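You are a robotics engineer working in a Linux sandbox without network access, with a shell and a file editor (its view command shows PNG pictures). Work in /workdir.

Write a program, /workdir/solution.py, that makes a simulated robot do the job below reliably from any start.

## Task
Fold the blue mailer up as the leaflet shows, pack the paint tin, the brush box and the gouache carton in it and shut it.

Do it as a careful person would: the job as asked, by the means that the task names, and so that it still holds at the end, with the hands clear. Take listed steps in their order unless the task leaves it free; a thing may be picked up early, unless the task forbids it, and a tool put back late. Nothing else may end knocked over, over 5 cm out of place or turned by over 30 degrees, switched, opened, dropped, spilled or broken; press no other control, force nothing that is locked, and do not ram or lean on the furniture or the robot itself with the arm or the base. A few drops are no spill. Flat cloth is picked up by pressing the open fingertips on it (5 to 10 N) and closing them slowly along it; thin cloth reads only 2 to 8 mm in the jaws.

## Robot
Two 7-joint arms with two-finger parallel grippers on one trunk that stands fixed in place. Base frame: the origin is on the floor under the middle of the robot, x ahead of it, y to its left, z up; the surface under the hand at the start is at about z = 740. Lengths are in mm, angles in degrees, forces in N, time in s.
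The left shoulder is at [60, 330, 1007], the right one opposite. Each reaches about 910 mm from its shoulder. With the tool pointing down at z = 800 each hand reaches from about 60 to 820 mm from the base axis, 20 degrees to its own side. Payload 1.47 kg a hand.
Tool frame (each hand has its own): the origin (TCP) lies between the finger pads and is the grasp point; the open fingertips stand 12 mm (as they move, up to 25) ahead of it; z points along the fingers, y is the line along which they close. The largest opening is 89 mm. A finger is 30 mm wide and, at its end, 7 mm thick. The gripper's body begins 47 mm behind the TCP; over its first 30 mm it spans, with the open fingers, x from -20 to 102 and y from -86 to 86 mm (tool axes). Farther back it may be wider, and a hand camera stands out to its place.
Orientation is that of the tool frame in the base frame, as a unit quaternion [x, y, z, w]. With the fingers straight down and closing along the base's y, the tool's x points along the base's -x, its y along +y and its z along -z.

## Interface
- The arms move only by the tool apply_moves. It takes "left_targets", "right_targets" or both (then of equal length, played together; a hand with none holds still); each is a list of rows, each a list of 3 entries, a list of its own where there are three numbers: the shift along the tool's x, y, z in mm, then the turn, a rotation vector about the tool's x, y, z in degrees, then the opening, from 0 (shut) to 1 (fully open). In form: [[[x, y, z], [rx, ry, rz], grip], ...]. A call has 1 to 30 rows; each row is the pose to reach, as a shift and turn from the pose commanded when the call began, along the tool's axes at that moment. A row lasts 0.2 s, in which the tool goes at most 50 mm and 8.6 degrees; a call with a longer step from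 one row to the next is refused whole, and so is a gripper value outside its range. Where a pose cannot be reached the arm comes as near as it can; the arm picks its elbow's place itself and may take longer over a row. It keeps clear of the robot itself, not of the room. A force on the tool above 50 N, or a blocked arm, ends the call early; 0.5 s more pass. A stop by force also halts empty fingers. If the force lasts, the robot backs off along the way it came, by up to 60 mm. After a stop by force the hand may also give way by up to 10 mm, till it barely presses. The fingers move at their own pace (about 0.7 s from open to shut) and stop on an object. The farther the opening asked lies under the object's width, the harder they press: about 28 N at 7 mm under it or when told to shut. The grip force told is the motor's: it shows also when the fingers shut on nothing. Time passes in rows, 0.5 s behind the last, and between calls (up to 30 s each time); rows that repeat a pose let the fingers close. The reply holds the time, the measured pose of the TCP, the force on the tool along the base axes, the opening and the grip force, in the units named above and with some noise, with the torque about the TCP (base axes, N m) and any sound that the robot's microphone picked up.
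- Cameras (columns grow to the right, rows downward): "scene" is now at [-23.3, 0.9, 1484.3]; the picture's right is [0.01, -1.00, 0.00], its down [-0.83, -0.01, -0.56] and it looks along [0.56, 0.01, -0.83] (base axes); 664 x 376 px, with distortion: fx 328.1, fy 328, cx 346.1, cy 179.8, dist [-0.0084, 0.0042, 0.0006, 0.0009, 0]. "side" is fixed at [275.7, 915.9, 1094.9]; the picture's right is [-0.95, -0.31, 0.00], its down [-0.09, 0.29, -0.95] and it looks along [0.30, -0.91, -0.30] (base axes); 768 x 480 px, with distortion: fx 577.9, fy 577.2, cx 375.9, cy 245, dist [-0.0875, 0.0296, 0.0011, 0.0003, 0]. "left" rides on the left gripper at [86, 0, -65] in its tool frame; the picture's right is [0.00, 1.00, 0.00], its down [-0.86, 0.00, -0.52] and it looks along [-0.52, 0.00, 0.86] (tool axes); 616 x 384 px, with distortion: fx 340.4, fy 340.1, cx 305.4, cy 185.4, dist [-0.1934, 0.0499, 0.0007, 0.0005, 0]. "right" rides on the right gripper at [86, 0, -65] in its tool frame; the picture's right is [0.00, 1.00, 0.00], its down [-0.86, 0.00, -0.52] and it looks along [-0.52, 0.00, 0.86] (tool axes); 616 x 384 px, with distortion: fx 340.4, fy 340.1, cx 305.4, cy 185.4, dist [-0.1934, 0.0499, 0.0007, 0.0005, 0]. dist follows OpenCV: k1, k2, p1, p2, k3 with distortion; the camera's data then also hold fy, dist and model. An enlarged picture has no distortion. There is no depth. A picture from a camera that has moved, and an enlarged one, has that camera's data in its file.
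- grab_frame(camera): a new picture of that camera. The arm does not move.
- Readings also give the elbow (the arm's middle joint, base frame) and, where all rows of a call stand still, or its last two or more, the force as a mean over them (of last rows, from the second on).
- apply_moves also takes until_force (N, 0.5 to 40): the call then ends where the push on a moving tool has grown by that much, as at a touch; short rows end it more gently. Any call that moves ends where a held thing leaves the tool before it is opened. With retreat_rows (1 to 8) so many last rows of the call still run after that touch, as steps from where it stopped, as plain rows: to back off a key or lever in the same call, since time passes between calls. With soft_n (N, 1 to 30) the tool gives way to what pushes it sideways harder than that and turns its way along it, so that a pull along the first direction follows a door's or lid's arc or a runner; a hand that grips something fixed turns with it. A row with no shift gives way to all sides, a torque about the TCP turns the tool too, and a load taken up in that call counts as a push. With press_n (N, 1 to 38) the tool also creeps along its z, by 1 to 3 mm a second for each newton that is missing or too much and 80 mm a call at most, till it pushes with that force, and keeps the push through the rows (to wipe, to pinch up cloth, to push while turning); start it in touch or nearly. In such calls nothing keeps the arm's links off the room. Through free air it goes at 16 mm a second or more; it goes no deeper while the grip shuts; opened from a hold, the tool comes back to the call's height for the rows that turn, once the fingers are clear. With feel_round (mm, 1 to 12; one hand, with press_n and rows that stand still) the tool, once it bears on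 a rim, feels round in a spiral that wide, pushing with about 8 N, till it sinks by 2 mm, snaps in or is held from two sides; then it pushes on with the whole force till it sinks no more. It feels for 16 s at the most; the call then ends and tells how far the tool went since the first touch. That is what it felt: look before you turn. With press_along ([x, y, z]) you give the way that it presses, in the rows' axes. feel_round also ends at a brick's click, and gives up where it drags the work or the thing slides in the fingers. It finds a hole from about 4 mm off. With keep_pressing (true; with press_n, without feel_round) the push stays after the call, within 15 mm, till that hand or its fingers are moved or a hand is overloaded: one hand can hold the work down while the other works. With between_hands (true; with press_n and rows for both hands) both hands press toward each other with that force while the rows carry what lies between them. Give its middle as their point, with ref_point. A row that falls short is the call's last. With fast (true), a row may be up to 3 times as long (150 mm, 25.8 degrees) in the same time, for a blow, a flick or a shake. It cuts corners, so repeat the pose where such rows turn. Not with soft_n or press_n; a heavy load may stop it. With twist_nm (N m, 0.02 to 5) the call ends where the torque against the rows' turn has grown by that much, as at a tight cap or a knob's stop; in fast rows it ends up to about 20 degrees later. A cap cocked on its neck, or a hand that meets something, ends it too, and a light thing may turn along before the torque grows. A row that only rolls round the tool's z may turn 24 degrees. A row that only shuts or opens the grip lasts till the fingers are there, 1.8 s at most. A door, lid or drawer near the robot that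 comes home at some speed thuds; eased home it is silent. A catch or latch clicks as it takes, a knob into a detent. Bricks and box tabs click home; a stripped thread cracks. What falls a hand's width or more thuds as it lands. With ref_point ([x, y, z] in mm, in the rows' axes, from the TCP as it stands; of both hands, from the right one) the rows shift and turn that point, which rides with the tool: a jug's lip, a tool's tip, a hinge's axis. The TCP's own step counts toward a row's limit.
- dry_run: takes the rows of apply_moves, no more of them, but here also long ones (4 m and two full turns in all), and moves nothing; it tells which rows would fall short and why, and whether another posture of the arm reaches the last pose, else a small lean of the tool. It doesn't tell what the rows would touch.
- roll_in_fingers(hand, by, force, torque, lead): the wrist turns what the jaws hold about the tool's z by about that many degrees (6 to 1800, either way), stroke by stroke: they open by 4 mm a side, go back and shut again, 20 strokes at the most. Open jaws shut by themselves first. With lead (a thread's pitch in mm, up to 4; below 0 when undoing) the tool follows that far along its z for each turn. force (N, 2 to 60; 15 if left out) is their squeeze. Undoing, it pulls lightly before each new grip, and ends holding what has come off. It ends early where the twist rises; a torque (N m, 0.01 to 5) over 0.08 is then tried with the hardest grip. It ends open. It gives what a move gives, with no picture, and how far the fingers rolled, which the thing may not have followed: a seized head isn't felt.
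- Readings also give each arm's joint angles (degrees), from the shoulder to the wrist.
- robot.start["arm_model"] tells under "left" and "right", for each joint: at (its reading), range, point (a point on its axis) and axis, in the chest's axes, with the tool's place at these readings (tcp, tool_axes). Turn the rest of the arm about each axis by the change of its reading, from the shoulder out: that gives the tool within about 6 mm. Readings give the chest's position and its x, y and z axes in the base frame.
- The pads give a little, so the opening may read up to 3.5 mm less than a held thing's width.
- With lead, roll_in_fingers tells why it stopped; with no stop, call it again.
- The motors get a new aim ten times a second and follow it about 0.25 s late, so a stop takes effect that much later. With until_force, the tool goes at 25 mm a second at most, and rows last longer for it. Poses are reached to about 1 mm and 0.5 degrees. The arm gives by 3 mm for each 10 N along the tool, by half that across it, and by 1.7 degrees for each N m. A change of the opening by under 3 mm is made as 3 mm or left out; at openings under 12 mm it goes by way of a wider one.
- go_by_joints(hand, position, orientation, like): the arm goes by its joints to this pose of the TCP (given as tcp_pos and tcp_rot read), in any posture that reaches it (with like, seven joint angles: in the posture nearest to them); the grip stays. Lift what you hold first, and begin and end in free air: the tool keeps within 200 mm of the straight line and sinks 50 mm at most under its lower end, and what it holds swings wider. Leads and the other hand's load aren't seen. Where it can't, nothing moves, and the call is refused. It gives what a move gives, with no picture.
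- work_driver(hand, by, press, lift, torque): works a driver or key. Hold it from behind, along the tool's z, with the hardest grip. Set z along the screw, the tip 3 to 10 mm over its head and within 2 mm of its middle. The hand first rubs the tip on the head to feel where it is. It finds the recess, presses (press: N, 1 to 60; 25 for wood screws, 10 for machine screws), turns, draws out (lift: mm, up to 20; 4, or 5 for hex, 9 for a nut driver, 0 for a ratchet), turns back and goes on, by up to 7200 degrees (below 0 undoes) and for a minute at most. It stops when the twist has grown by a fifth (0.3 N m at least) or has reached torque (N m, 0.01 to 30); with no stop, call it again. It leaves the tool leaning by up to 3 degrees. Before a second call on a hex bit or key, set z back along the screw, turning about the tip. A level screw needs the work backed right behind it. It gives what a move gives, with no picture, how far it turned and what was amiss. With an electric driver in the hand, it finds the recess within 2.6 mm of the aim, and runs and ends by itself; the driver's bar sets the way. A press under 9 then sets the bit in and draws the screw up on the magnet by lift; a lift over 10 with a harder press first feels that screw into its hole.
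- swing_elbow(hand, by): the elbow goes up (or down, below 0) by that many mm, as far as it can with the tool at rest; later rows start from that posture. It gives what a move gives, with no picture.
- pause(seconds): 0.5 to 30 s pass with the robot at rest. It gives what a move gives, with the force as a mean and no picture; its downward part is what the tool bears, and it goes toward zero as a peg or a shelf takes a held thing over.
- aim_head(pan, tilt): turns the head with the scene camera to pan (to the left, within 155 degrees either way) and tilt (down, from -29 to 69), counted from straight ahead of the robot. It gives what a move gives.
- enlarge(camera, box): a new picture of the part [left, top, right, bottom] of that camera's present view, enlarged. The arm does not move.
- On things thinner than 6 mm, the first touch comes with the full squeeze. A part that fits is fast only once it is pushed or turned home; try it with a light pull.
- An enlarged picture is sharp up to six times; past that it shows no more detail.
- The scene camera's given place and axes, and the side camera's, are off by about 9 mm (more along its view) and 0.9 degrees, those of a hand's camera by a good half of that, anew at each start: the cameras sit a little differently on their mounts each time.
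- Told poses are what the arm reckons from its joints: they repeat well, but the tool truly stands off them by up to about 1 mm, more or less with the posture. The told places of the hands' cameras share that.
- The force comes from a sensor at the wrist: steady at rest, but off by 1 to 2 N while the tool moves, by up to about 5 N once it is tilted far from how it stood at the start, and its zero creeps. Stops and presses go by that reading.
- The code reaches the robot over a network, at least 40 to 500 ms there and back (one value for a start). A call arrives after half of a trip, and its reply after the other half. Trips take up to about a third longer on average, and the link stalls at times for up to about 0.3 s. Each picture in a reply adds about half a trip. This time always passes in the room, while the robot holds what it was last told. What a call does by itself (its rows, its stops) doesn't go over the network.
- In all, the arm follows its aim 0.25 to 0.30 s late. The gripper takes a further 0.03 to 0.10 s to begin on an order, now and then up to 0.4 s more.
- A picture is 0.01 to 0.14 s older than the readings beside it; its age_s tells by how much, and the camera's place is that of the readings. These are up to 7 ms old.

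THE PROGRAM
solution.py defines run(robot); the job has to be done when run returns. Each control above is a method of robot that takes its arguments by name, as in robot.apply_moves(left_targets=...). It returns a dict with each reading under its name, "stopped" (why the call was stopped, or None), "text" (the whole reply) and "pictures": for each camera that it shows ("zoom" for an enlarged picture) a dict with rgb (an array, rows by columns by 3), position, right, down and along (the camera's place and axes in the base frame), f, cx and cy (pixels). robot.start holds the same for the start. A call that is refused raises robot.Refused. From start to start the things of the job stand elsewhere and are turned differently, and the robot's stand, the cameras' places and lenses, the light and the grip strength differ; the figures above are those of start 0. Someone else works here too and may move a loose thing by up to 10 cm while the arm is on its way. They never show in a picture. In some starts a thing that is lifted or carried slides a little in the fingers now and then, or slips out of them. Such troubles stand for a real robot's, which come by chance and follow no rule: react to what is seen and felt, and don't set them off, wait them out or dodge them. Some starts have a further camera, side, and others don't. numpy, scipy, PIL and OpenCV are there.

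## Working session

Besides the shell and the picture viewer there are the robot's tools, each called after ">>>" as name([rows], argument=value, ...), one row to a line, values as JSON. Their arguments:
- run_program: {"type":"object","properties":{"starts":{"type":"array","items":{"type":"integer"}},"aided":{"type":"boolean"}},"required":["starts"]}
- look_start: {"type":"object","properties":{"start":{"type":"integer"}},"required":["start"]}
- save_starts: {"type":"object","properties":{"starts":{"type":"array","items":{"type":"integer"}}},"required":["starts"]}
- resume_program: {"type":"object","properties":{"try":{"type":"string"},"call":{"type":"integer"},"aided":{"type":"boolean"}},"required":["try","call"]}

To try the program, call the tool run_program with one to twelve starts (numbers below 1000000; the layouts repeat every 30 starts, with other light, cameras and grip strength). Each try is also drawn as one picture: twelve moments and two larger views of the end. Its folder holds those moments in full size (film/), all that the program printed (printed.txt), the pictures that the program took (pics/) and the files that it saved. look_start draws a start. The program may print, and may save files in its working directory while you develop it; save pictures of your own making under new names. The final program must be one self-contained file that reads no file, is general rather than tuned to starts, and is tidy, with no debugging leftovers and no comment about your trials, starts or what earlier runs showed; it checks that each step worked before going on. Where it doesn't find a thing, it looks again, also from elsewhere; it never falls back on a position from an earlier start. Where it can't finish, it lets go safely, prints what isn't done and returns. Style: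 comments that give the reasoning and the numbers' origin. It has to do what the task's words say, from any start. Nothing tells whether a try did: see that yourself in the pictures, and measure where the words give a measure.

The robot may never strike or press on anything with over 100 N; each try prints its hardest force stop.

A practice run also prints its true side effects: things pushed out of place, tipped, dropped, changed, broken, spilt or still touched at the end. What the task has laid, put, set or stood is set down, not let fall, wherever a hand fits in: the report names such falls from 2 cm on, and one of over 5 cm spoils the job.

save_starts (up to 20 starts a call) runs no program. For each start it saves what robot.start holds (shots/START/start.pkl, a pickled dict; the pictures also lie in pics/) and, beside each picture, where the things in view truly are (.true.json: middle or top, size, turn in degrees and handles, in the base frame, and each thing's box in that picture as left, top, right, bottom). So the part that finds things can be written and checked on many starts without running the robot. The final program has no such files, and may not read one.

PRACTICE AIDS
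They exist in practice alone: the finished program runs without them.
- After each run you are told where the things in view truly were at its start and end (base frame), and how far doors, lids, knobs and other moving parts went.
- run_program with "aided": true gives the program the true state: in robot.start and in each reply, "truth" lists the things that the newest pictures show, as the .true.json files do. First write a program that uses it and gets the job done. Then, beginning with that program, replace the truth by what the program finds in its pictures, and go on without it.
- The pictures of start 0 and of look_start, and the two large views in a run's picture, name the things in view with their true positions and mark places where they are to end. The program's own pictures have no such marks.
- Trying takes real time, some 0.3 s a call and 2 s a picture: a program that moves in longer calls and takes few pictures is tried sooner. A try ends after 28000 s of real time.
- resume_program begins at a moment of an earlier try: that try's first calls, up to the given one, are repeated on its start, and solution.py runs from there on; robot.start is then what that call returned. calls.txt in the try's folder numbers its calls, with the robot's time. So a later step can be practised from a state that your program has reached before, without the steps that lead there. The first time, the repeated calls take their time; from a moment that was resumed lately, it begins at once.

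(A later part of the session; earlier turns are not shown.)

```bash
cd /workdir; cat src/1_rig.py
```

```text
"""Fold a die-cut mailer, pack three goods in it and shut it, with two arms.

The mailer weighs under a newton and its creases are far stiffer than its grip on the table, so
one hand always holds it while the other folds.  Folded card springs back: a crease keeps about
0.63 of (fold - 8 degrees) after some seconds, so every panel is folded well past its place.

A jointed model of the mailer is fitted to the pictures before and after each step.  The fit says
where to go and whether the step worked; a step that did not is tried again.

Lengths are in mm, angles in degrees, forces in N.
"""
import math
import re
from collections import namedtuple

import cv2
import numpy as np
from scipy.spatial.transform import Rotation


class Trouble(Exception):
    """A step did not go as meant; the hands let go and it may be tried again."""


class Refusal(Trouble):
    """The robot refused a call, and nothing has moved."""


# ---------------------------------------------------------------------------------- geometry

TABLE = 740.0
UP = np.array([0.0, 0.0, 1.0])
DOWN = -UP
LEFT, RIGHT = -1, 1                  # a side is also the sign of the mailer's u on that side
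HAND = {LEFT: "left", RIGHT: "right"}

FULL = 88.8                          # the largest opening, as it reads
TIP = 24.0                           # shut fingertips stand this far ahead of the TCP
PAD = 6.3                            # a fingertip's thickness
PAD_HALF = 15.0                      # and half its width

# A pose of a hand: the TCP, the tool's axes as columns, the opening.  None leaves a part as it is.
Pose = namedtuple("Pose", "p R gap")
STAY = Pose(None, None, None)


def sin(angle):
    return math.sin(math.radians(angle))


def cos(angle):
    return math.cos(math.radians(angle))


def vec(*parts):
    return np.array(parts, float)


def unit(v):
    return np.asarray(v, float) / np.linalg.norm(v)


def turned(axis, angle):
    return Rotation.from_rotvec(unit(axis) * math.radians(angle)).as_matrix()


def turn_of(R):
    """The rotation vector of R, in degrees."""
    return np.degrees(Rotation.from_matrix(R).as_rotvec())


def wrap(angle, period=360):
    return (angle + period / 2) % period - period / 2


def tip_ahead(gap):
    """How far the fingertips stand ahead of the TCP: they swing on links 55 mm long."""
    return math.sqrt(55 ** 2 - (gap / 2 - 8.9) ** 2) - 30


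def jaws(gap):
    return Pose(None, None, gap)


def wait(seconds):
    return [STAY] * round(seconds / 0.2)


def shifted(pose, by):
    return pose._replace(p=pose.p + by)


def steps_between(a, b, step, turn):
    """How many rows it takes from pose a to pose b."""
    swing = np.linalg.norm(turn_of(a.R.T @ b.R))
    return max(1, math.ceil(max(np.linalg.norm(b.p - a.p) / step, swing / turn) - 1e-6))


def between(a, b, count):
    """Poses on the straight way from a (left out) to b, all with b's opening."""
    swing = Rotation.from_matrix(a.R.T @ b.R).as_rotvec()
    return [Pose(a.p + (b.p - a.p) * t, a.R @ Rotation.from_rotvec(swing * t).as_matrix(), b.gap)
            for t in np.arange(1, count + 1) / count]


class Place:
    """A frame on the table.  For the mailer, u runs to its right, v to its back and w up."""

    def __init__(self, x, y, yaw):
        self.x, self.y, self.yaw = float(x), float(y), float(yaw)
        self.origin = vec(x, y, TABLE)
        self.R = turned(UP, yaw)

    def world(self, points):
        return self.origin + np.asarray(points, float) @ self.R.T

    def local(self, points):
        return (np.asarray(points, float) - self.origin) @ self.R

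    def pose(self, at, z, x, gap=None, spot=(0, 0, TIP)):
        """The hand with its z and x axes along these, and the given spot of the tool at a point."""
        z = unit(z)
        x = unit(x - z * (z @ x))
        R = self.R @ np.column_stack([x, np.cross(z, x), z])
        return Pose(self.world(at) - R @ spot, R, gap)

    def apart(self, other):
        """The distance and the turn to another place."""
        return math.hypot(other.x - self.x, other.y - self.y), abs(wrap(other.yaw - self.yaw))


BASE = Place(0, 0, 0)


# -------------------------------------------------------------------------------------- arms

Plan = namedtuple("Plan", "score postures")

ELBOW_BOUND = -375.0     # the table's right end abuts a wall: that elbow stays by its shoulder
WRIST_LEVER = 200.0      # weighs a radian of turn against mm of shift in the inverse kinematics


class Arm:
    """One arm's kinematics, to choose postures and to foresee where the links will be."""

    def __init__(self, model, chest, chest_axes):
        axes = np.array(chest_axes, float)
        self.at = np.array(model["at"], float)
        self.low, self.high = np.array(model["range"], float).T
        self.points = chest + np.array(model["point"]) @ axes
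        self.axes = np.array([unit(a) for a in model["axis"]]) @ axes
        self.tcp = chest + np.array(model["tcp"]) @ axes
        self.tool = (np.array(model["tool_axes"]) @ axes).T

    def forward(self, q):
        """The TCP, the tool's axes, and a point on and the direction of each joint's axis."""
        turns = Rotation.from_rotvec(self.axes * np.radians(q - self.at)[:, None]).as_matrix()
        R, t = np.eye(3), np.zeros(3)
        points, axes = np.empty((7, 3)), np.empty((7, 3))
        for i, turn in enumerate(turns):
            points[i], axes[i] = R @ self.points[i] + t, R @ self.axes[i]
            t = t + R @ (self.points[i] - turn @ self.points[i])
            R = R @ turn
        return R @ self.tcp + t, R @ self.tool, points, axes

    def reach(self, pose, q, fresh=False):
        """The posture for a pose by least joint motion from q, as the robot does it in rows.

        A fresh search keeps q's swing of the elbow (joint 3) and stays within the joints' ranges.
        """
        for _ in range(50 if fresh else 15):
            p, R, points, axes = self.forward(q)
            error = np.r_[pose.p - p, WRIST_LEVER * np.radians(turn_of(pose.R @ R.T))]
            if np.linalg.norm(error) < 0.5:
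                return q
            J = np.vstack([np.cross(axes, p - points).T, WRIST_LEVER * axes.T])
            if fresh:
                J[:, 2] = 0
            step = np.degrees(J.T @ np.linalg.solve(J @ J.T + 30 * np.eye(6), error))
            q = q + step * min(1, 25 / np.abs(step).max())
            if fresh:
                q = np.clip(np.r_[q[:6], wrap(q[6])], self.low, self.high)
        return None

    def follow(self, q, way):
        """The postures along a way that begins at posture q, or None if it is out of reach."""
        postures = [q]
        for a, b in zip(way, way[1:]):
            for pose in between(a, b, steps_between(a, b, 50, 15)):
                postures.append(self.reach(pose, postures[-1]))
                if postures[-1] is None:
                    return None
        return np.array(postures)

    def rate(self, postures):
        """The room left in the joints (30 degrees are plenty), less a price for odd postures."""
        room = min(np.minimum(postures - self.low, self.high - postures).min(),
                   postures[:, 3].min() - 25, 30)          # a straight elbow has no reach left
        elbow = min(self.forward(q)[2][3][1] for q in postures[::3])
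        return room - abs(postures[0, 2]) / 8 - max(0, ELBOW_BOUND - elbow) / 3

    def plan(self, way):
        """The best postures for a way; the score is below zero if there are no good ones."""
        toward = way[0].p - self.points[0]
        heading = math.degrees(math.atan2(toward[1], toward[0])) * self.axes[0][2]
        best = Plan(-99, None)
        for swing in (0, 25, -25):
            found = []
            for roll in (0, 90, -90):
                q = self.reach(way[0], vec(heading, 10, swing, 100, roll, 70, 0), fresh=True)
                if q is None or any(np.abs(q - other).max() < 10 for other in found):
                    continue
                found.append(q)
                postures = self.follow(q, way)
                if postures is not None and self.rate(postures) > best.score:
                    best = Plan(self.rate(postures), postures)
            if best.score > 25:
                break
        return best

    def balls(self, q, gap):
        """Balls (x, y, z, radius) that cover the arm and hand; the sizes are off its pictures."""
        p, R, at, axes = self.forward(q)
        bend = at[4] - axes[4] * 342.5 * np.sign(axes[4] @ (at[4] - at[3]))
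        links = ((at[0], at[2], 62), (at[3] - 40 * axes[3], at[3] + 40 * axes[3], 62),
                 (at[3], bend, 58), (bend, at[4], 52),
                 (at[4] - 40 * axes[5], at[4] + 40 * axes[5], 52), (at[6] - 110 * R[:, 2], at[6], 46))
        balls = [(*point, radius) for a, b, radius in links
                 for point in np.linspace(a, b, round(np.linalg.norm(b - a) / 40) + 1)]
        hand = [(0, 0, -120, 42), (-36, 0, -100, 28), (86, 0, -65, 25), (55, 0, -85, 22)]
        for s in (-1, 1):
            hand += [(0, 18 * s, -80, 38), (0, (36 + 0.36 * gap) * s, -48, 22),
                     (0, (gap / 2 + 8) * s, -18, 20), (0, (gap / 2 + 2) * s, tip_ahead(gap) - 14, 17)]
        return np.array(balls + [(*(p + R @ ball[:3]), ball[3]) for ball in hand])


def clearance(balls, others):
    """The least gap between two sets of balls."""
    distance = np.linalg.norm(balls[:, None, :3] - others[None, :, :3], axis=2)
    return (distance - balls[:, None, 3] - others[None, :, 3]).min()


# Where the hands wait: high up, beside the work and out of the head camera's view of it.
PARK = {LEFT: BASE.pose((390, 500, 260), DOWN, vec(1, -1, 0)),
        RIGHT: BASE.pose((390, -290, 280), DOWN, vec(1, 1, 0))}


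class Rig:
    """The robot's controls in terms of poses in the base frame."""

    def __init__(self, robot):
        self.robot = robot
        self.now = start = robot.start
        self.arms = {side: Arm(start["arm_model"][hand], np.array(start["chest position"]),
                               start["chest axes"]) for side, hand in HAND.items()}
        self.told = {side: self.measured(side) for side in HAND}
        self.holds = {}                        # side: the opening under which the thing is lost
        self.clicks = 0
        self.things = list                     # gives a set of balls for each thing to keep off

    def call(self, control, **arguments):
        try:
            self.now = getattr(self.robot, control)(**arguments)
        except self.robot.Refused as refusal:
            raise Refusal(f"{control} was refused: {refusal}") from None
        self.clicks += sum(line.count("click") for line in self.now["text"].splitlines()
                           if line.startswith("heard"))
        return self.now

    def read(self, side, name):
        return np.array(self.now[f"{HAND[side]}_{name}"], float)

    def opening(self, side):
        return float(self.read(side, "opening"))

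    def measured(self, side):
        R = Rotation.from_quat(self.read(side, "tcp_rot")).as_matrix()
        return Pose(self.read(side, "tcp_pos"), R, min(self.opening(side), FULL))

    def spot(self, side, spot=(0, 0, TIP)):
        pose = self.measured(side)
        return pose.p + pose.R @ spot

    def balls(self, side):
        return self.arms[side].balls(self.read(side, "joint angles"), self.opening(side))

    def move(self, ways, step=40, turn=8, **options):
        """Play a way (a list of poses) for one hand or both; the n-th poses are reached together.

        step and turn are the mm and degrees per row.  Returns whether until_force ended it.
        """
        rows = {side: [self.told[side]] for side in ways}
        for i in range(max(map(len, ways.values()))):
            goals = {}
            for side, way in ways.items():
                goal = way[i] if i < len(way) else STAY
                goals[side] = Pose(*(old if new is None else new
                                     for old, new in zip(rows[side][-1], goal)))
            count = max(steps_between(rows[side][-1], goals[side], step, turn) for side in ways)
            for side in ways:
                rows[side] += between(rows[side][-1], goals[side], count)
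        for first in range(1, len(rows[side]), 30):
            stop = self.play({side: rows[side][first:first + 30] for side in ways}, options)
            if "as much as was asked" in stop:
                return True
            if "left the tool" in stop:
                # A panel that springs off the fingers is reported like this too.  Nothing that
                # was held is lost (play has seen to that), so go on from the same row.
                row = first + int(re.search(r"row (\d+)", stop).group(1)) - 1
                return self.move({side: rows[side][row:] or [STAY] for side in ways},
                                 step, turn, **options)
            if stop:
                raise Trouble(stop)
        return False

    def play(self, batch, options):
        """One call of apply_moves; returns why it stopped, or an empty text."""
        targets = {}
        for side, poses in batch.items():
            p, R, _ = self.told[side]
            targets[HAND[side] + "_targets"] = [
                [(R.T @ (pose.p - p)).tolist(), turn_of(R.T @ pose.R).tolist(), pose.gap / FULL]
                for pose in poses]
        reply = self.call("apply_moves", **targets, **options)
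        stop = reply["stopped"] or ""
        short = "hand out of reach" in reply["text"]
        for side, poses in batch.items():
            self.told[side] = poses[-1]
            if stop or short or "press_n" in options:
                self.told[side] = self.measured(side)._replace(gap=poses[-1].gap)
        if short:
            raise Trouble("a pose was out of reach")
        for side, least in list(self.holds.items()):
            if self.opening(side) < least:
                del self.holds[side]
                raise Trouble(f"the {HAND[side]} hand lost what it held")
        return stop

    def go(self, side, *way, **options):
        return self.move({side: way}, **options)

    def grip(self, side, what, width, gap=0):
        """Close on a thing of that width; a row of its own lasts till the fingers press."""
        self.go(side, jaws(gap))
        if not width - 1.6 - width / 10 < self.opening(side) < width + 3:
            raise Trouble(f"the {HAND[side]} hand did not get {what} "
                          f"(it reads {self.opening(side):.1f} mm)")
        self.holds[side] = max(width - 3.5, 1.2)

    def release(self, side, gap):
        self.holds.pop(side, None)
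        self.go(side, jaws(gap))

    def touch(self, side, pose, force=2):
        """Feel toward a pose that lies beyond a surface."""
        if not self.go(side, pose, step=1.5, until_force=force):
            raise Trouble(f"the {HAND[side]} hand felt nothing where it should")

    def press(self, side, force):
        """Bear straight down with that force until this hand is moved again."""
        self.go(side, *wait(1.6), press_n=force, keep_pressing=True,
                press_along=(self.told[side].R.T @ DOWN).tolist())

    def choose(self, side, ways):
        """The key of the way that suits the arm best."""
        return max(ways, key=lambda key: self.arms[side].plan(ways[key]).score)

    def fly(self, side, *way):
        """Go by joints to the first pose of a way, in the posture that suits all of the way."""
        arm = self.arms[side]
        plan = arm.plan(way)
        if plan.score < -10:
            raise Trouble(f"the {HAND[side]} arm cannot reach there")
        for route in self.routes(side, plan.postures[0], way[0]):
            try:
                for q, pose in route:
                    self.call("go_by_joints", hand=HAND[side], position=pose.p.tolist(),
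                              orientation=Rotation.from_matrix(pose.R).as_quat().tolist(),
                              like=q.tolist())
                    self.told[side] = pose._replace(gap=self.told[side].gap)
                    if self.now["stopped"]:
                        self.told[side] = self.measured(side)._replace(gap=self.told[side].gap)
                        raise Trouble(self.now["stopped"])
                return
            except Refusal:
                continue
        raise Trouble(f"the {HAND[side]} arm found no way")

    def routes(self, side, goal, pose):
        """Ways by joints to a posture, the clear and short ones first.

        Joints move in step, so the hand swings wide; where that would brush something, the way
        leads over a higher pose above its start or end, or over the parking place.
        """
        arm, gap = self.arms[side], self.opening(side)
        here = self.read(side, "joint angles")
        obstacles = [balls for balls in self.things() + [self.balls(-side)] if len(balls)]

        def room(q):
            balls = arm.balls(q, gap)
            over_table = (balls[:, 2] - balls[:, 3]).min() - TABLE - 25      # goods are 25 high
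            from_wall = (balls[:, 1] - balls[:, 3]).min() - (ELBOW_BOUND - 105)
            return [over_table, from_wall] + [clearance(balls, thing) for thing in obstacles]

        def above(q, low):
            high = shifted(low, UP * max(TABLE + 300 - low.p[2], 0))
            postures = arm.follow(q, [low, high])
            if postures is None or arm.rate(postures) < -10 or high.p[2] < low.p[2] + 30:
                return []
            return [(postures[-1], high)]

        rise, fall = above(here, self.measured(side)), above(goal, pose)
        park = [(arm.plan([PARK[side]]).postures[0], PARK[side])]
        wanted = np.minimum(np.minimum(room(here), room(goal)), 20) - 3
        rated = []
        for via in ([], rise, fall, rise + fall, park, rise + park + fall):
            route = via + [(goal, pose)]
            corners = [here] + [q for q, _ in route]
            spare = min((room(q) - wanted).min() for a, b in zip(corners, corners[1:])
                        for q in np.linspace(a, b, int(np.abs(b - a).max() / 6) + 3))
            rated.append((min(spare, 0), route))
        return [route for _, route in sorted(rated, key=lambda pair: -pair[0])]

    def park(self, side):
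        if np.linalg.norm(self.told[side].p - PARK[side].p) > 5:
            self.fly(side, PARK[side])
```

```bash
cd /workdir; cat src/2_bodies.py src/3_sight.py src/4_job.py
```

```text
# -------------------------------------------------------------------- the mailer and the goods
# All sizes were measured on rectified pictures of the flat die-cut and of the goods.

CARD = 3.0
MID = CARD / 2           # the creases lie in the middle of the card
HALF_U, HALF_V = 102.5, 61.5     # from the middle of the base to its creases
WALL = 68.5              # the height of the front and back walls
EAR_U = 99.3             # the ears' creases
LID = 117.0              # the lid's depth
WING_U = 91.7            # the creases of the lid's wings
RIM = 72.5               # the top of a locked side wall


def die_cut():
    """name: (parent, a point of its crease, the way out from the crease, its flat outline)."""
    def whole(half):
        return half + [(-u, v) for u, v in half[::-1]]

    cut = {
        "base": (None, None, None, whole([(102.5, -61.5), (102.5, 61.5)])),
        "front": ("base", (0, -HALF_V), (0, -1),
                  whole([(0.1, -119), (8, -122.3), (11, -130), (100, -130), (100, -61.5)])),
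        "back": ("base", (0, HALF_V), (0, 1), whole([(100, 61.5), (100, 130)])),
        "lid": ("back", (0, HALF_V + WALL), (0, 1), whole([(92.3, 130), (92.3, 247)])),
        "flap": ("lid", (0, HALF_V + WALL + LID), (0, 1),
                 whole([(86.5, 247), (86.5, 291), (81.5, 303.5), (69, 309)]))}
    ear = [(99.3, 64.3), (153, 64.8), (156.2, 68), (156.2, 112.7), (131.7, 125.6), (99.3, 127.7)]
    wing = [(91.7, 132), (99.5, 133), (109.5, 137), (123.5, 147), (133.5, 158), (150.5, 183),
            (150.5, 220.4), (91.7, 241)]
    for side, hand in HAND.items():
        for name, parent, u, outline in (
                ("front ear", "front", EAR_U, [(u, -v) for u, v in ear]),
                ("back ear", "back", EAR_U, ear),
                ("wing", "lid", WING_U, wing),
                ("outer wall", "base", HALF_U, [(102.5, -62.3), (172, -62.3), (172, 62.3), (102.5, 62.3)]),
                ("wall top", f"{hand} outer wall", 172, [(172, -58.8), (178.7, -58.5), (178.7, 58.5), (172, 58.8)]),
                ("inner wall", f"{hand} wall top", 178.7, [(178.7, -58.5), (244.5, -55), (244.5, 55), (178.7, 58.5)])):
            cut[f"{hand} {name}"] = (parent, (side * u, 0), (side, 0), [(side * u, v) for u, v in outline])
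    return cut


def ring(corners, spacing):
    """Points round an outline, anticlockwise and at most that far apart."""
    corners = np.array(corners, float)
    if cv2.contourArea(corners.astype(np.float32), oriented=True) < 0:
        corners = corners[::-1]
    return np.vstack([np.linspace(a, b, math.ceil(np.linalg.norm(b - a) / spacing), endpoint=False)
                      for a, b in zip(corners, np.roll(corners, -1, axis=0))])


def at_height(points, w):
    return np.column_stack([points, np.full(len(points), w)])


class Body:
    """Something to be found in pictures: a colour, and faces that depend on named values."""

    def __init__(self, **values):
        self.values = values

    def __getitem__(self, name):
        return self.values[name]

    def but(self, changes):
        """A copy with some values changed."""
        copy = object.__new__(type(self))
        copy.__dict__ = {**self.__dict__, "values": {**self.values, **changes}}
        return copy

    @property
    def place(self):
        return Place(self["x"], self["y"], self["yaw"])

    def at(self, place):
        return self.but(dict(x=place.x, y=place.y, yaw=place.yaw))


class Mailer(Body):
    """Stiff panels joined by creases.  A panel's value is its fold, toward the inside."""

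    colour = "blue"
    CUT = die_cut()
    RINGS = {name: ring(panel[3], 9) for name, panel in CUT.items()}

    def __init__(self, x, y, yaw):
        super().__init__(x=x, y=y, yaw=yaw, **{name: 0.0 for name in self.CUT if name != "base"})

    def panels(self):
        """name: (R, t) that carry the flat panel to where it is."""
        place = self.place
        found = {"base": (place.R, place.origin)}
        for name, (parent, point, out, _) in self.CUT.items():
            if parent:
                R, t = found[parent]
                fold, crease = turned(vec(out[1], -out[0], 0), self[name]), vec(*point, MID)
                found[name] = (R @ fold, t + R @ (crease - fold @ crease))
        return found

    def faces(self):
        """Both faces of each panel, anticlockwise as seen from outside; the cut edges are brown."""
        return [face @ R.T + t for name, (R, t) in self.panels().items()
                for face in (at_height(self.RINGS[name], CARD), at_height(self.RINGS[name][::-1], 0))]

    def outline(self):
        return np.vstack([face[::2] for face in self.faces()[::2]])

    def balls(self):
        middles = [face.mean(axis=0) for face in self.faces()[::2]]
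        return at_height(np.vstack([self.outline(), middles]), 5)

    @property
    def slope(self):
        """The lid's direction: 0 is straight back, 90 upright and 180 shut."""
        return self["back"] + self["lid"]


class Good(Body):
    """A flat block; z is the height of its middle and pitch tips its length."""

    def __init__(self, name, colour, length, width, height):
        super().__init__(x=0.0, y=0.0, yaw=0.0, z=TABLE + height / 2, pitch=0.0)
        self.name, self.colour = name, colour
        self.length, self.width, self.height = length, width, height
        self.shape = []
        half = vec(length, width, height) / 2
        for axis in (2, 0, 1):
            i, j = (axis + 1) % 3, (axis + 2) % 3
            flat = ring([(-half[i], -half[j]), (half[i], -half[j]), (half[i], half[j]), (-half[i], half[j])], 5)
            for sign in (1, -1):
                self.shape.append(np.roll(at_height(flat[::sign], sign * half[axis]), i, axis=1))
        if colour == "white":            # its shaded sides are no brighter than the table
            self.shape = self.shape[:1]

    @property
    def middle(self):
        return vec(self["x"], self["y"], self["z"])

    def faces(self):
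        R = turned(UP, self["yaw"]) @ turned(vec(0, 1, 0), self["pitch"])
        return [face @ R.T + self.middle for face in self.shape]


# ------------------------------------------------------------------------------------- sight

def tint(rgb, colour):
    """How much of a colour there is: as an amount that mixes linearly at edges, and as a share.

    rgb is relative to the table's colour, which takes out the light and the camera's cast.  The
    share does not depend on shade; it is about 1 on the thing and about 0 elsewhere.
    """
    r, g, b = cv2.split(rgb)
    level = (r + g + b) / 3 + 0.03
    if colour == "white":
        # Paper is a sixth brighter than the table and lacks its green.
        amount = np.minimum(np.minimum(r, g), b)
        return amount, amount + np.clip(4 * ((r + b) / 2 - g) / level, 0, 0.25)
    amount, none, full = {"blue": (b - r, 0.1, 0.55), "red": (r - g, 0.25, 0.8),
                          "green": (g - (r + b) / 2, 0.04, 0.22)}[colour]
    return amount, np.clip((amount / level - none) / (full - none), 0, 1)


def sample(image, pixels, outside=0):
    pixels = pixels.astype(np.float32)
    return cv2.remap(image, pixels[..., 0], pixels[..., 1], cv2.INTER_LINEAR,
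                     borderMode=cv2.BORDER_CONSTANT, borderValue=outside)


def table_grid(x, y, cell, z=TABLE):
    """A level grid of points over these ranges; rows run along x."""
    xs, ys = np.meshgrid(np.arange(*x, cell), np.arange(*y, cell), indexing="ij")
    return np.dstack([xs, ys, np.full(xs.shape, z)])


class View:
    """A picture with its camera, and with what the robot itself hides in it marked."""

    def __init__(self, camera, picture, mount, robot_balls):
        self.camera = camera
        self.raw = picture["rgb"].astype(np.float32)
        self.told = (np.array(picture["position"], float),
                     np.column_stack([picture["right"], picture["down"], picture["along"]]))
        self.focal = vec(picture["f"], picture.get("fy", picture["f"]))
        self.centre = vec(picture["cx"], picture["cy"])
        self.lens = np.array(picture.get("dist", np.zeros(5)), float)
        self.remount(mount)
        self.open = self.unhidden(robot_balls)
        self.balance(vec(1, 1, 1))

    def unhidden(self, balls):
        """1 where the line of sight passes all these balls by 3 mm, tried at every fourth pixel."""
        rows, columns = self.raw.shape[:2]
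        pixels = np.dstack(np.meshgrid(np.arange(1.5, columns, 4), np.arange(1.5, rows, 4)))
        flat = cv2.undistortPoints(((pixels - self.centre) / self.focal).reshape(-1, 1, 2), np.eye(3), self.lens)
        rays = at_height(flat[:, 0], 1) @ self.axes.T
        rays /= np.linalg.norm(rays, axis=1)[:, None]
        offsets = balls[:, :3] - self.position
        tangent = (offsets ** 2).sum(axis=1) - (balls[:, 3] + 3) ** 2
        apart = tangent > 25 ** 2                     # leaves out the camera's own bracket
        hidden = (rays @ offsets[apart].T > np.sqrt(tangent[apart])).any(axis=1)
        shown = cv2.resize(1 - hidden.reshape(pixels.shape[:2]).astype(np.float32), (columns, rows))
        shown[:3] = shown[-3:] = shown[:, :3] = shown[:, -3:] = 0
        return shown

    def remount(self, mount):
        """Correct the told camera by a shift and a turn along its own axes."""
        position, axes = self.told
        self.position = position + axes @ mount[:3]
        self.axes = axes @ Rotation.from_rotvec(np.radians(mount[3:])).as_matrix()

    def balance(self, table_colour):
        self.rgb = cv2.GaussianBlur(self.raw, (0, 0), 0.7) / table_colour.astype(np.float32)
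        self.tints = {}

    def table_colour(self):
        """The commonest hue on the table top is the table's own."""
        pixels = self.project(table_grid((400, 850), (-450, 550), 6))
        smooth = cv2.GaussianBlur(self.raw, (0, 0), 1.5)
        colours = sample(smooth, pixels)[sample(self.open, pixels) > 0.99] + 1
        r, g, b = np.log(colours).T
        hue = np.column_stack([(b - r) / 3, g - (r + b) / 2])
        # Whatever the cast, the blue card and the goods are far more colourful than the table.
        pale = (np.abs(hue[:, 0] + 0.05) < 0.13) & (np.abs(hue[:, 1] - 0.05) < 0.08)
        middle = np.median(hue[pale], axis=0)
        for reach in (0.06, 0.04, 0.03):
            near = np.linalg.norm(hue - middle, axis=1) < reach
            middle = hue[near].mean(axis=0)
        return np.median(colours[near], axis=0)

    def tint(self, colour):
        if colour not in self.tints:
            self.tints[colour] = tint(self.rgb, colour)
        return self.tints[colour]

    def depth(self, points):
        return np.maximum((points - self.position) @ self.axes[:, 2], 20)

    def project(self, points):
        xy = ((points - self.position) @ self.axes[:, :2]) / self.depth(points)[..., None]
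        xy = np.clip(xy, -2.5, 2.5)
        x, y = xy[..., 0], xy[..., 1]
        k1, k2, p1, p2, k3 = self.lens
        r2 = x * x + y * y
        radial = 1 + r2 * (k1 + r2 * (k2 + r2 * k3))
        bent = np.stack([x * radial + 2 * p1 * x * y + p2 * (r2 + 2 * x * x),
                         y * radial + 2 * p2 * x * y + p1 * (r2 + 2 * y * y)], axis=-1)
        return self.centre + self.focal * bent

    def shown(self, faces):
        """The indices of the faces turned to the camera."""
        found = []
        for i, face in enumerate(faces):
            n = len(face) // 3
            if np.cross(face[n] - face[0], face[2 * n] - face[0]) @ (self.position - face[0]) > 0:
                found.append(i)
        return found

    def silhouette(self, faces):
        mask = np.zeros(self.open.shape, np.uint8)
        for i in self.shown(faces):
            cv2.fillPoly(mask, [np.round(self.project(faces[i]) * 8).astype(np.int32)], 1, shift=3)
        return mask

    def rim(self, faces):
        """The pieces of the faces' outlines that bound the silhouette and are in plain view.

        Returns the indices of each piece's two ends among all points, and its outward normal.
        """
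        firsts = np.cumsum([0] + [len(face) for face in faces])
        pairs = [np.column_stack([index, np.roll(index, -1)]) for index in
                 (np.arange(firsts[i], firsts[i + 1]) for i in self.shown(faces))]
        pairs = np.vstack(pairs + [np.zeros((0, 2), int)])
        ends = self.project(np.vstack(faces))[pairs]
        middle, along = ends.mean(axis=1), ends[:, 1] - ends[:, 0]
        length = np.linalg.norm(along, axis=1)
        normal = along[:, ::-1] * (-1, 1) / np.maximum(length, 1e-6)[:, None]
        if not len(pairs):
            return pairs, normal
        mask = self.silhouette(faces).astype(np.float32)
        probe = middle[:, None] + normal[:, None] * vec(-3, 2, 4, 7)[:, None]
        inside = sample(mask, probe)
        keep = ((length > 1.5) & (inside[:, 0] > 0.5) & (inside[:, 1:].max(axis=1) < 0.5)
                & (sample(self.open, probe).min(axis=1) > 0.99))
        return pairs[keep], normal[keep]

    def edges(self, colour, pixels, normals, reach):
        """How far along each normal the colour ends, in pixels; NaN where it does not."""
        amount, share = self.tint(colour)
        offsets = np.arange(-reach - 3, reach + 3.1, 0.5)
        line = pixels[:, None] + normals[:, None] * offsets[:, None]
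        aside = 1.5 * normals[:, None, ::-1] * (-1, 1)
        amount, share = (sum(sample(image, line + k * aside) for k in (-1, 0, 1)) / 3
                         for image in (amount, share))
        fall = amount[:, 4:-8] - amount[:, 8:-4]
        sound = ((share[:, :-12] - share[:, 12:] > (0.1 if colour == "white" else 0.4))
                 & (sample(self.open, line)[:, 6:-6] > 0.99))
        offsets = offsets[6:-6]
        best = np.argmax(fall * sound * np.exp(-(offsets / reach) ** 2 / 2), axis=1)
        rows = np.arange(len(best))[:, None]
        near = np.clip(best[:, None] + np.arange(-3, 4), 0, len(offsets) - 1)
        weight = np.maximum(fall[rows, near] - fall[rows, best[:, None]] / 2, 0) + 1e-9
        found = (weight * offsets[near]).sum(axis=1) / weight.sum(axis=1)
        return np.where(sound[rows[:, 0], best] & (fall[rows[:, 0], best] > 0.02), found, np.nan)


Fit = namedtuple("Fit", "body support doubt")

MOUNT_SPREAD = vec(8, 8, 8, 0.8, 0.8, 0.8)      # how far a camera may sit off its told place


def fit(body, views, spread, mounts=None, reaches=(12, 8, 5, 3, 2.5, 2.5)):
    """Move a body's outline onto the edges of its colour, by robust least squares.

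    spread gives the values that may change, each with how far it is likely to be off.  With
    mounts, those cameras' corrections are fitted too, in place.  reaches are the mm within which
    edges are sought, round by round.  The result tells the share of the outline that lies on an
    edge, and how uncertain each value is.
    """
    names, cameras = list(spread), list(mounts or ())
    scale = np.concatenate([[spread[name] for name in names]] + [MOUNT_SPREAD for _ in cameras])
    expected = np.concatenate([[body[name] for name in names]] + [np.zeros(6) for _ in cameras])
    values = np.concatenate([expected[:len(names)]] + [mounts[camera] for camera in cameras])

    def pixels(values):
        faces = body.but(dict(zip(names, values))).faces()
        points = np.vstack(faces)
        for view in views:
            if view.camera in cameras:
                view.remount(values[len(names) + 6 * cameras.index(view.camera):][:6])
        return faces, points, [view.project(points) for view in views]

    for reach in reaches:
        nudged = [pixels(values + 0.01 * row)[2] for row in np.eye(len(values))]
        faces, points, now = pixels(values)
        slopes, misses = [np.zeros((0, len(values)))], [np.zeros(0)]
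        for k, view in enumerate(views):
            pairs, normals = view.rim(faces)
            if len(pairs):
                middle = now[k][pairs].mean(axis=1)
                size = view.depth(points[pairs[:, 0]]) / view.focal[0]          # mm per pixel
                found = view.edges(body.colour, middle, normals, max(3, round(reach / np.median(size))))
                moves = [((other[k][pairs].mean(axis=1) - middle) * normals).sum(axis=1) for other in nudged]
                misses.append(found * size)
                slopes.append(np.array(moves).T * size[:, None] / 0.01)
        slopes, misses = np.vstack(slopes), np.concatenate(misses)
        seen = ~np.isnan(misses)
        A, b, step = slopes[seen], misses[seen], np.zeros(len(values))
        for _ in range(4):
            # Neighbouring pieces share their errors, so each counts as good to 2 mm only.
            weight = (1 + ((b - A @ step) / (reach / 3)) ** 2) ** -2 / 2 ** 2
            normal = A.T @ (A * weight[:, None]) + np.diag(scale ** -2.0)
            step = np.linalg.solve(normal, A.T @ (weight * b) + (expected - values) / scale ** 2)
        values = values + step
    pixels(values)
    for i, camera in enumerate(cameras):
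        mounts[camera] = values[len(names) + 6 * i:][:6]
    support = (np.abs(b - A @ step) < 1.8).sum() / max(len(misses), 20)
    doubt = dict(zip(names, np.sqrt(np.diag(np.linalg.inv(normal)))))
    return Fit(body.but(dict(zip(names, values))), support, doubt)


def search(body, view, x, y, turns, allowed=None):
    """The place within these ranges, at one of these yaws, where the body's colour matches best.

    Picture and silhouette are both laid flat on the table, where a shift of the body is nearly a
    shift of its silhouette.  Returns the body there, and its contrast with the band round it.
    """
    small = isinstance(body, Good)
    cell, half = (2, 100) if small else (4, 480)
    z = body["z"] + body.height / 2 if small else TABLE
    pixels = view.project(table_grid((x[0] - half, x[1] + half), (y[0] - half, y[1] + half), cell, z))
    known = sample(view.open, pixels)
    share = sample(view.tint(body.colour)[1], pixels) * known
    stencil = view.project(table_grid((body["x"] - half, body["x"] + half),
                                      (body["y"] - half, body["y"] + half), cell, z))
    best = (-1, body)
    for yaw in turns:
        inner = sample(view.silhouette(body.but(dict(yaw=yaw)).faces()).astype(np.float32), stencil)
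        band = cv2.dilate(inner, np.ones((9, 9))) - inner
        means = []
        for mask in (inner, band):
            count = cv2.matchTemplate(known, mask, cv2.TM_CCORR)
            means.append(cv2.matchTemplate(share, mask, cv2.TM_CCORR) / np.maximum(count, 1))
            means.append(count / max(mask.sum(), 1))
        # What is mostly hidden must not win on the strength of a small part.
        score = (means[0] - means[2]) * np.minimum(1, 1.5 * np.minimum(means[1], means[3]))
        centres = table_grid((x[0], x[1] + 2 * cell), (y[0], y[1] + 2 * cell), cell)
        if allowed:
            score = score * allowed(centres[:score.shape[0], :score.shape[1]])
        i, j = np.unravel_index(np.argmax(score), score.shape)
        if score[i, j] > best[0]:
            best = (score[i, j], body.but(dict(x=centres[i, j, 0], y=centres[i, j, 1], yaw=float(yaw))))
    return best[1], best[0]


class Room:
    """The table top from the head camera: where it ends, and what else stands on it."""

    CELL, X, Y = 5, (100, 1300), (-800, 1000)

    def __init__(self, view, box):
        self.grid = table_grid(self.X, self.Y, self.CELL)
        pixels = view.project(self.grid)
        r, g, b = cv2.split(np.log(sample(cv2.GaussianBlur(view.rgb, (0, 0), 1.2), pixels) + 0.01))
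        shown = sample(view.open, pixels) > 0.99
        # Shadows shift the table's hue between blue and red, but leave its green.
        bare = shown & (np.abs(b - r) < 0.25) & (np.abs(g - (r + b) / 2 - 0.01) < 0.037)
        bare = cv2.morphologyEx(bare.astype(np.uint8), cv2.MORPH_OPEN, np.ones((5, 5)))
        card = sample(view.silhouette(box.faces()).astype(np.float32), pixels) > 0
        card = cv2.dilate(card.astype(np.uint8), np.ones((5, 5)))
        _, labels, sizes, _ = cv2.connectedComponentsWithStats(bare | card)
        top = bare * (labels == 1 + np.argmax(sizes[1:, cv2.CC_STAT_AREA]))
        table = cv2.fillConvexPoly(np.zeros_like(top), cv2.convexHull(cv2.findNonZero(top)), 1)
        self.inside = self.CELL * (cv2.distanceTransform(table, cv2.DIST_L2, 5)
                                   - cv2.distanceTransform(1 - table, cv2.DIST_L2, 5))
        taken = shown & (self.inside > 20) & (bare == 0) & (card == 0)
        self.taken = cv2.morphologyEx(taken.astype(np.uint8), cv2.MORPH_OPEN, np.ones((7, 7)))
        self.free = self.CELL * (cv2.distanceTransform(1 - self.taken, cv2.DIST_L2, 5)
                                 - cv2.distanceTransform(self.taken, cv2.DIST_L2, 5))

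    def lookup(self, image, points):
        cells = np.round((points[..., :2] - (self.X[0], self.Y[0])) / self.CELL).astype(int)
        cells = np.clip(cells, 0, np.array(image.shape) - 1)
        return image[cells[..., 0], cells[..., 1]]

    def balls(self):
        """One picture tells no heights: what hides the table's far edge is taken to be tall."""
        count, labels = cv2.connectedComponents(self.taken)
        balls = [np.zeros((0, 4))]
        for label in range(1, count):
            cells = labels == label
            tall = (cells & (self.inside < 30) & (self.grid[..., 0] > 800)).sum() > 40
            for w in range(0, 421 if tall else 61, 60):
                balls.append(at_height(self.grid[::8, ::8][cells[::8, ::8]] + UP * w, 30))
        return np.vstack(balls)


def viewpoint(target, azimuth, lean, distance):
    """The hand that shows its camera a target, from that side and leaning away by so much.

    The camera sits at (86, 0, -65) in the tool and looks 31 degrees inward.  The fingers fill the
    foot of its picture, so the target is put 12 degrees above the middle.
    """
    out = vec(cos(azimuth), sin(azimuth), 0)
    camera = target + distance * (out * sin(19 + lean) + UP * cos(19 + lean))
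    return BASE.pose(BASE.local(camera), -out * sin(lean) - UP * cos(lean), out, None, (86, 0, -65))


class Eyes:
    """Takes pictures, with each camera's mounting error and colour cast taken out."""

    def __init__(self, rig):
        self.rig = rig
        self.mounts = {camera: np.zeros(6) for camera in ("scene", "left", "right")}
        self.colours = {}
        self.head = None                  # the head camera's whole view, to aim enlargements by

    def view(self, camera, picture):
        view = View(camera, picture, self.mounts[camera],
                    np.vstack([self.rig.balls(side) for side in HAND]))
        if camera not in self.colours:
            self.colours[camera] = view.table_colour()
        view.balance(self.colours[camera])
        return view

    def grab(self, camera):
        view = self.view(camera, self.rig.call("grab_frame", camera=camera)["pictures"][camera])
        if camera == "scene":
            self.head = view
        return view

    def close_up(self, points, margin=45):
        """The head camera's view of these points, enlarged."""
        self.head.remount(self.mounts["scene"])
        pixels = self.head.project(points)
        size = vec(*self.head.raw.shape[1::-1])
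        low, high = pixels.min(axis=0), pixels.max(axis=0)
        margin *= self.head.focal[0] / self.head.depth(points).mean()
        half = size * np.clip(((high - low + 2 * margin) / size).max(), 0.2, 0.99) / 2
        middle = np.clip((low + high) / 2, half, size - half)
        box = [int(c) for c in (*(middle - half), *(middle + half))]
        return self.view("scene", self.rig.call("enlarge", camera="scene", box=box)["pictures"]["zoom"])


# ----------------------------------------------------------------------------------- the job

PLACE_SPREAD = dict(x=15, y=15, yaw=6)


class Job:
    """The steps, each of which begins from whatever the pictures show and checks its own work."""

    def __init__(self, robot):
        self.rig = Rig(robot)
        self.eyes = Eyes(self.rig)
        self.box = self.room = None
        self.holder = None               # the side of the hand that holds the front wall

    # ------------------------------------------------------------------------------- looking

    def survey(self):
        """Find the flat mailer and use it, a large target of known size, to true up the cameras."""
        rig, eyes = self.rig, self.eyes
        rig.call("aim_head", pan=3, tilt=54)
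        for side in (RIGHT, LEFT):
            rig.park(side)
        eyes.mounts = {camera: np.zeros(6) for camera in eyes.mounts}
        scene = eyes.grab("scene")
        box, contrast = search(Mailer(500, 150, -90), scene, (250, 750), (-200, 550), range(-180, 180, 10))
        if contrast < 0.4:
            raise Trouble("the mailer is not to be seen")
        self.box = fit(box, [scene], PLACE_SPREAD, reaches=(20, 12, 8, 5)).body
        self.room = Room(scene, self.box)
        rig.things = lambda: [self.box.balls(), self.room.balls()]
        views = [eyes.close_up(self.box.outline())]
        # A camera's offset shows when its hand turns, and its skew when the hand shifts or leans.
        middle = self.box.place.world((0, 40, 0))
        for side, looks in ((LEFT, ((95, 15, 400, 60), (10, 0, 350, 0), (-85, -5, 370, -60))),
                            (RIGHT, ((-75, 25, 430, -40), (-15, 0, 350, -130)))):
            for azimuth, lean, distance, aside in looks:
                pose = viewpoint(middle + (0, aside, 0), azimuth, lean, distance)
                if rig.arms[side].plan([pose]).score > 0:
                    rig.fly(side, pose)
                    rig.call("pause", seconds=0.5)
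                    views.append(eyes.grab(HAND[side]))
            rig.park(side)
        found = fit(self.box, views, dict(x=30, y=30, yaw=5), eyes.mounts,
                    reaches=(25, 20, 12, 8, 5, 3, 2.5, 2.5))
        self.debug = views, found
        if found.support < 0.85 or max(found.doubt["x"], found.doubt["y"]) > 2:
            raise Trouble("the cameras disagree about the mailer")
        self.box = found.body
        self.room = Room(eyes.grab("scene"), self.box)
```

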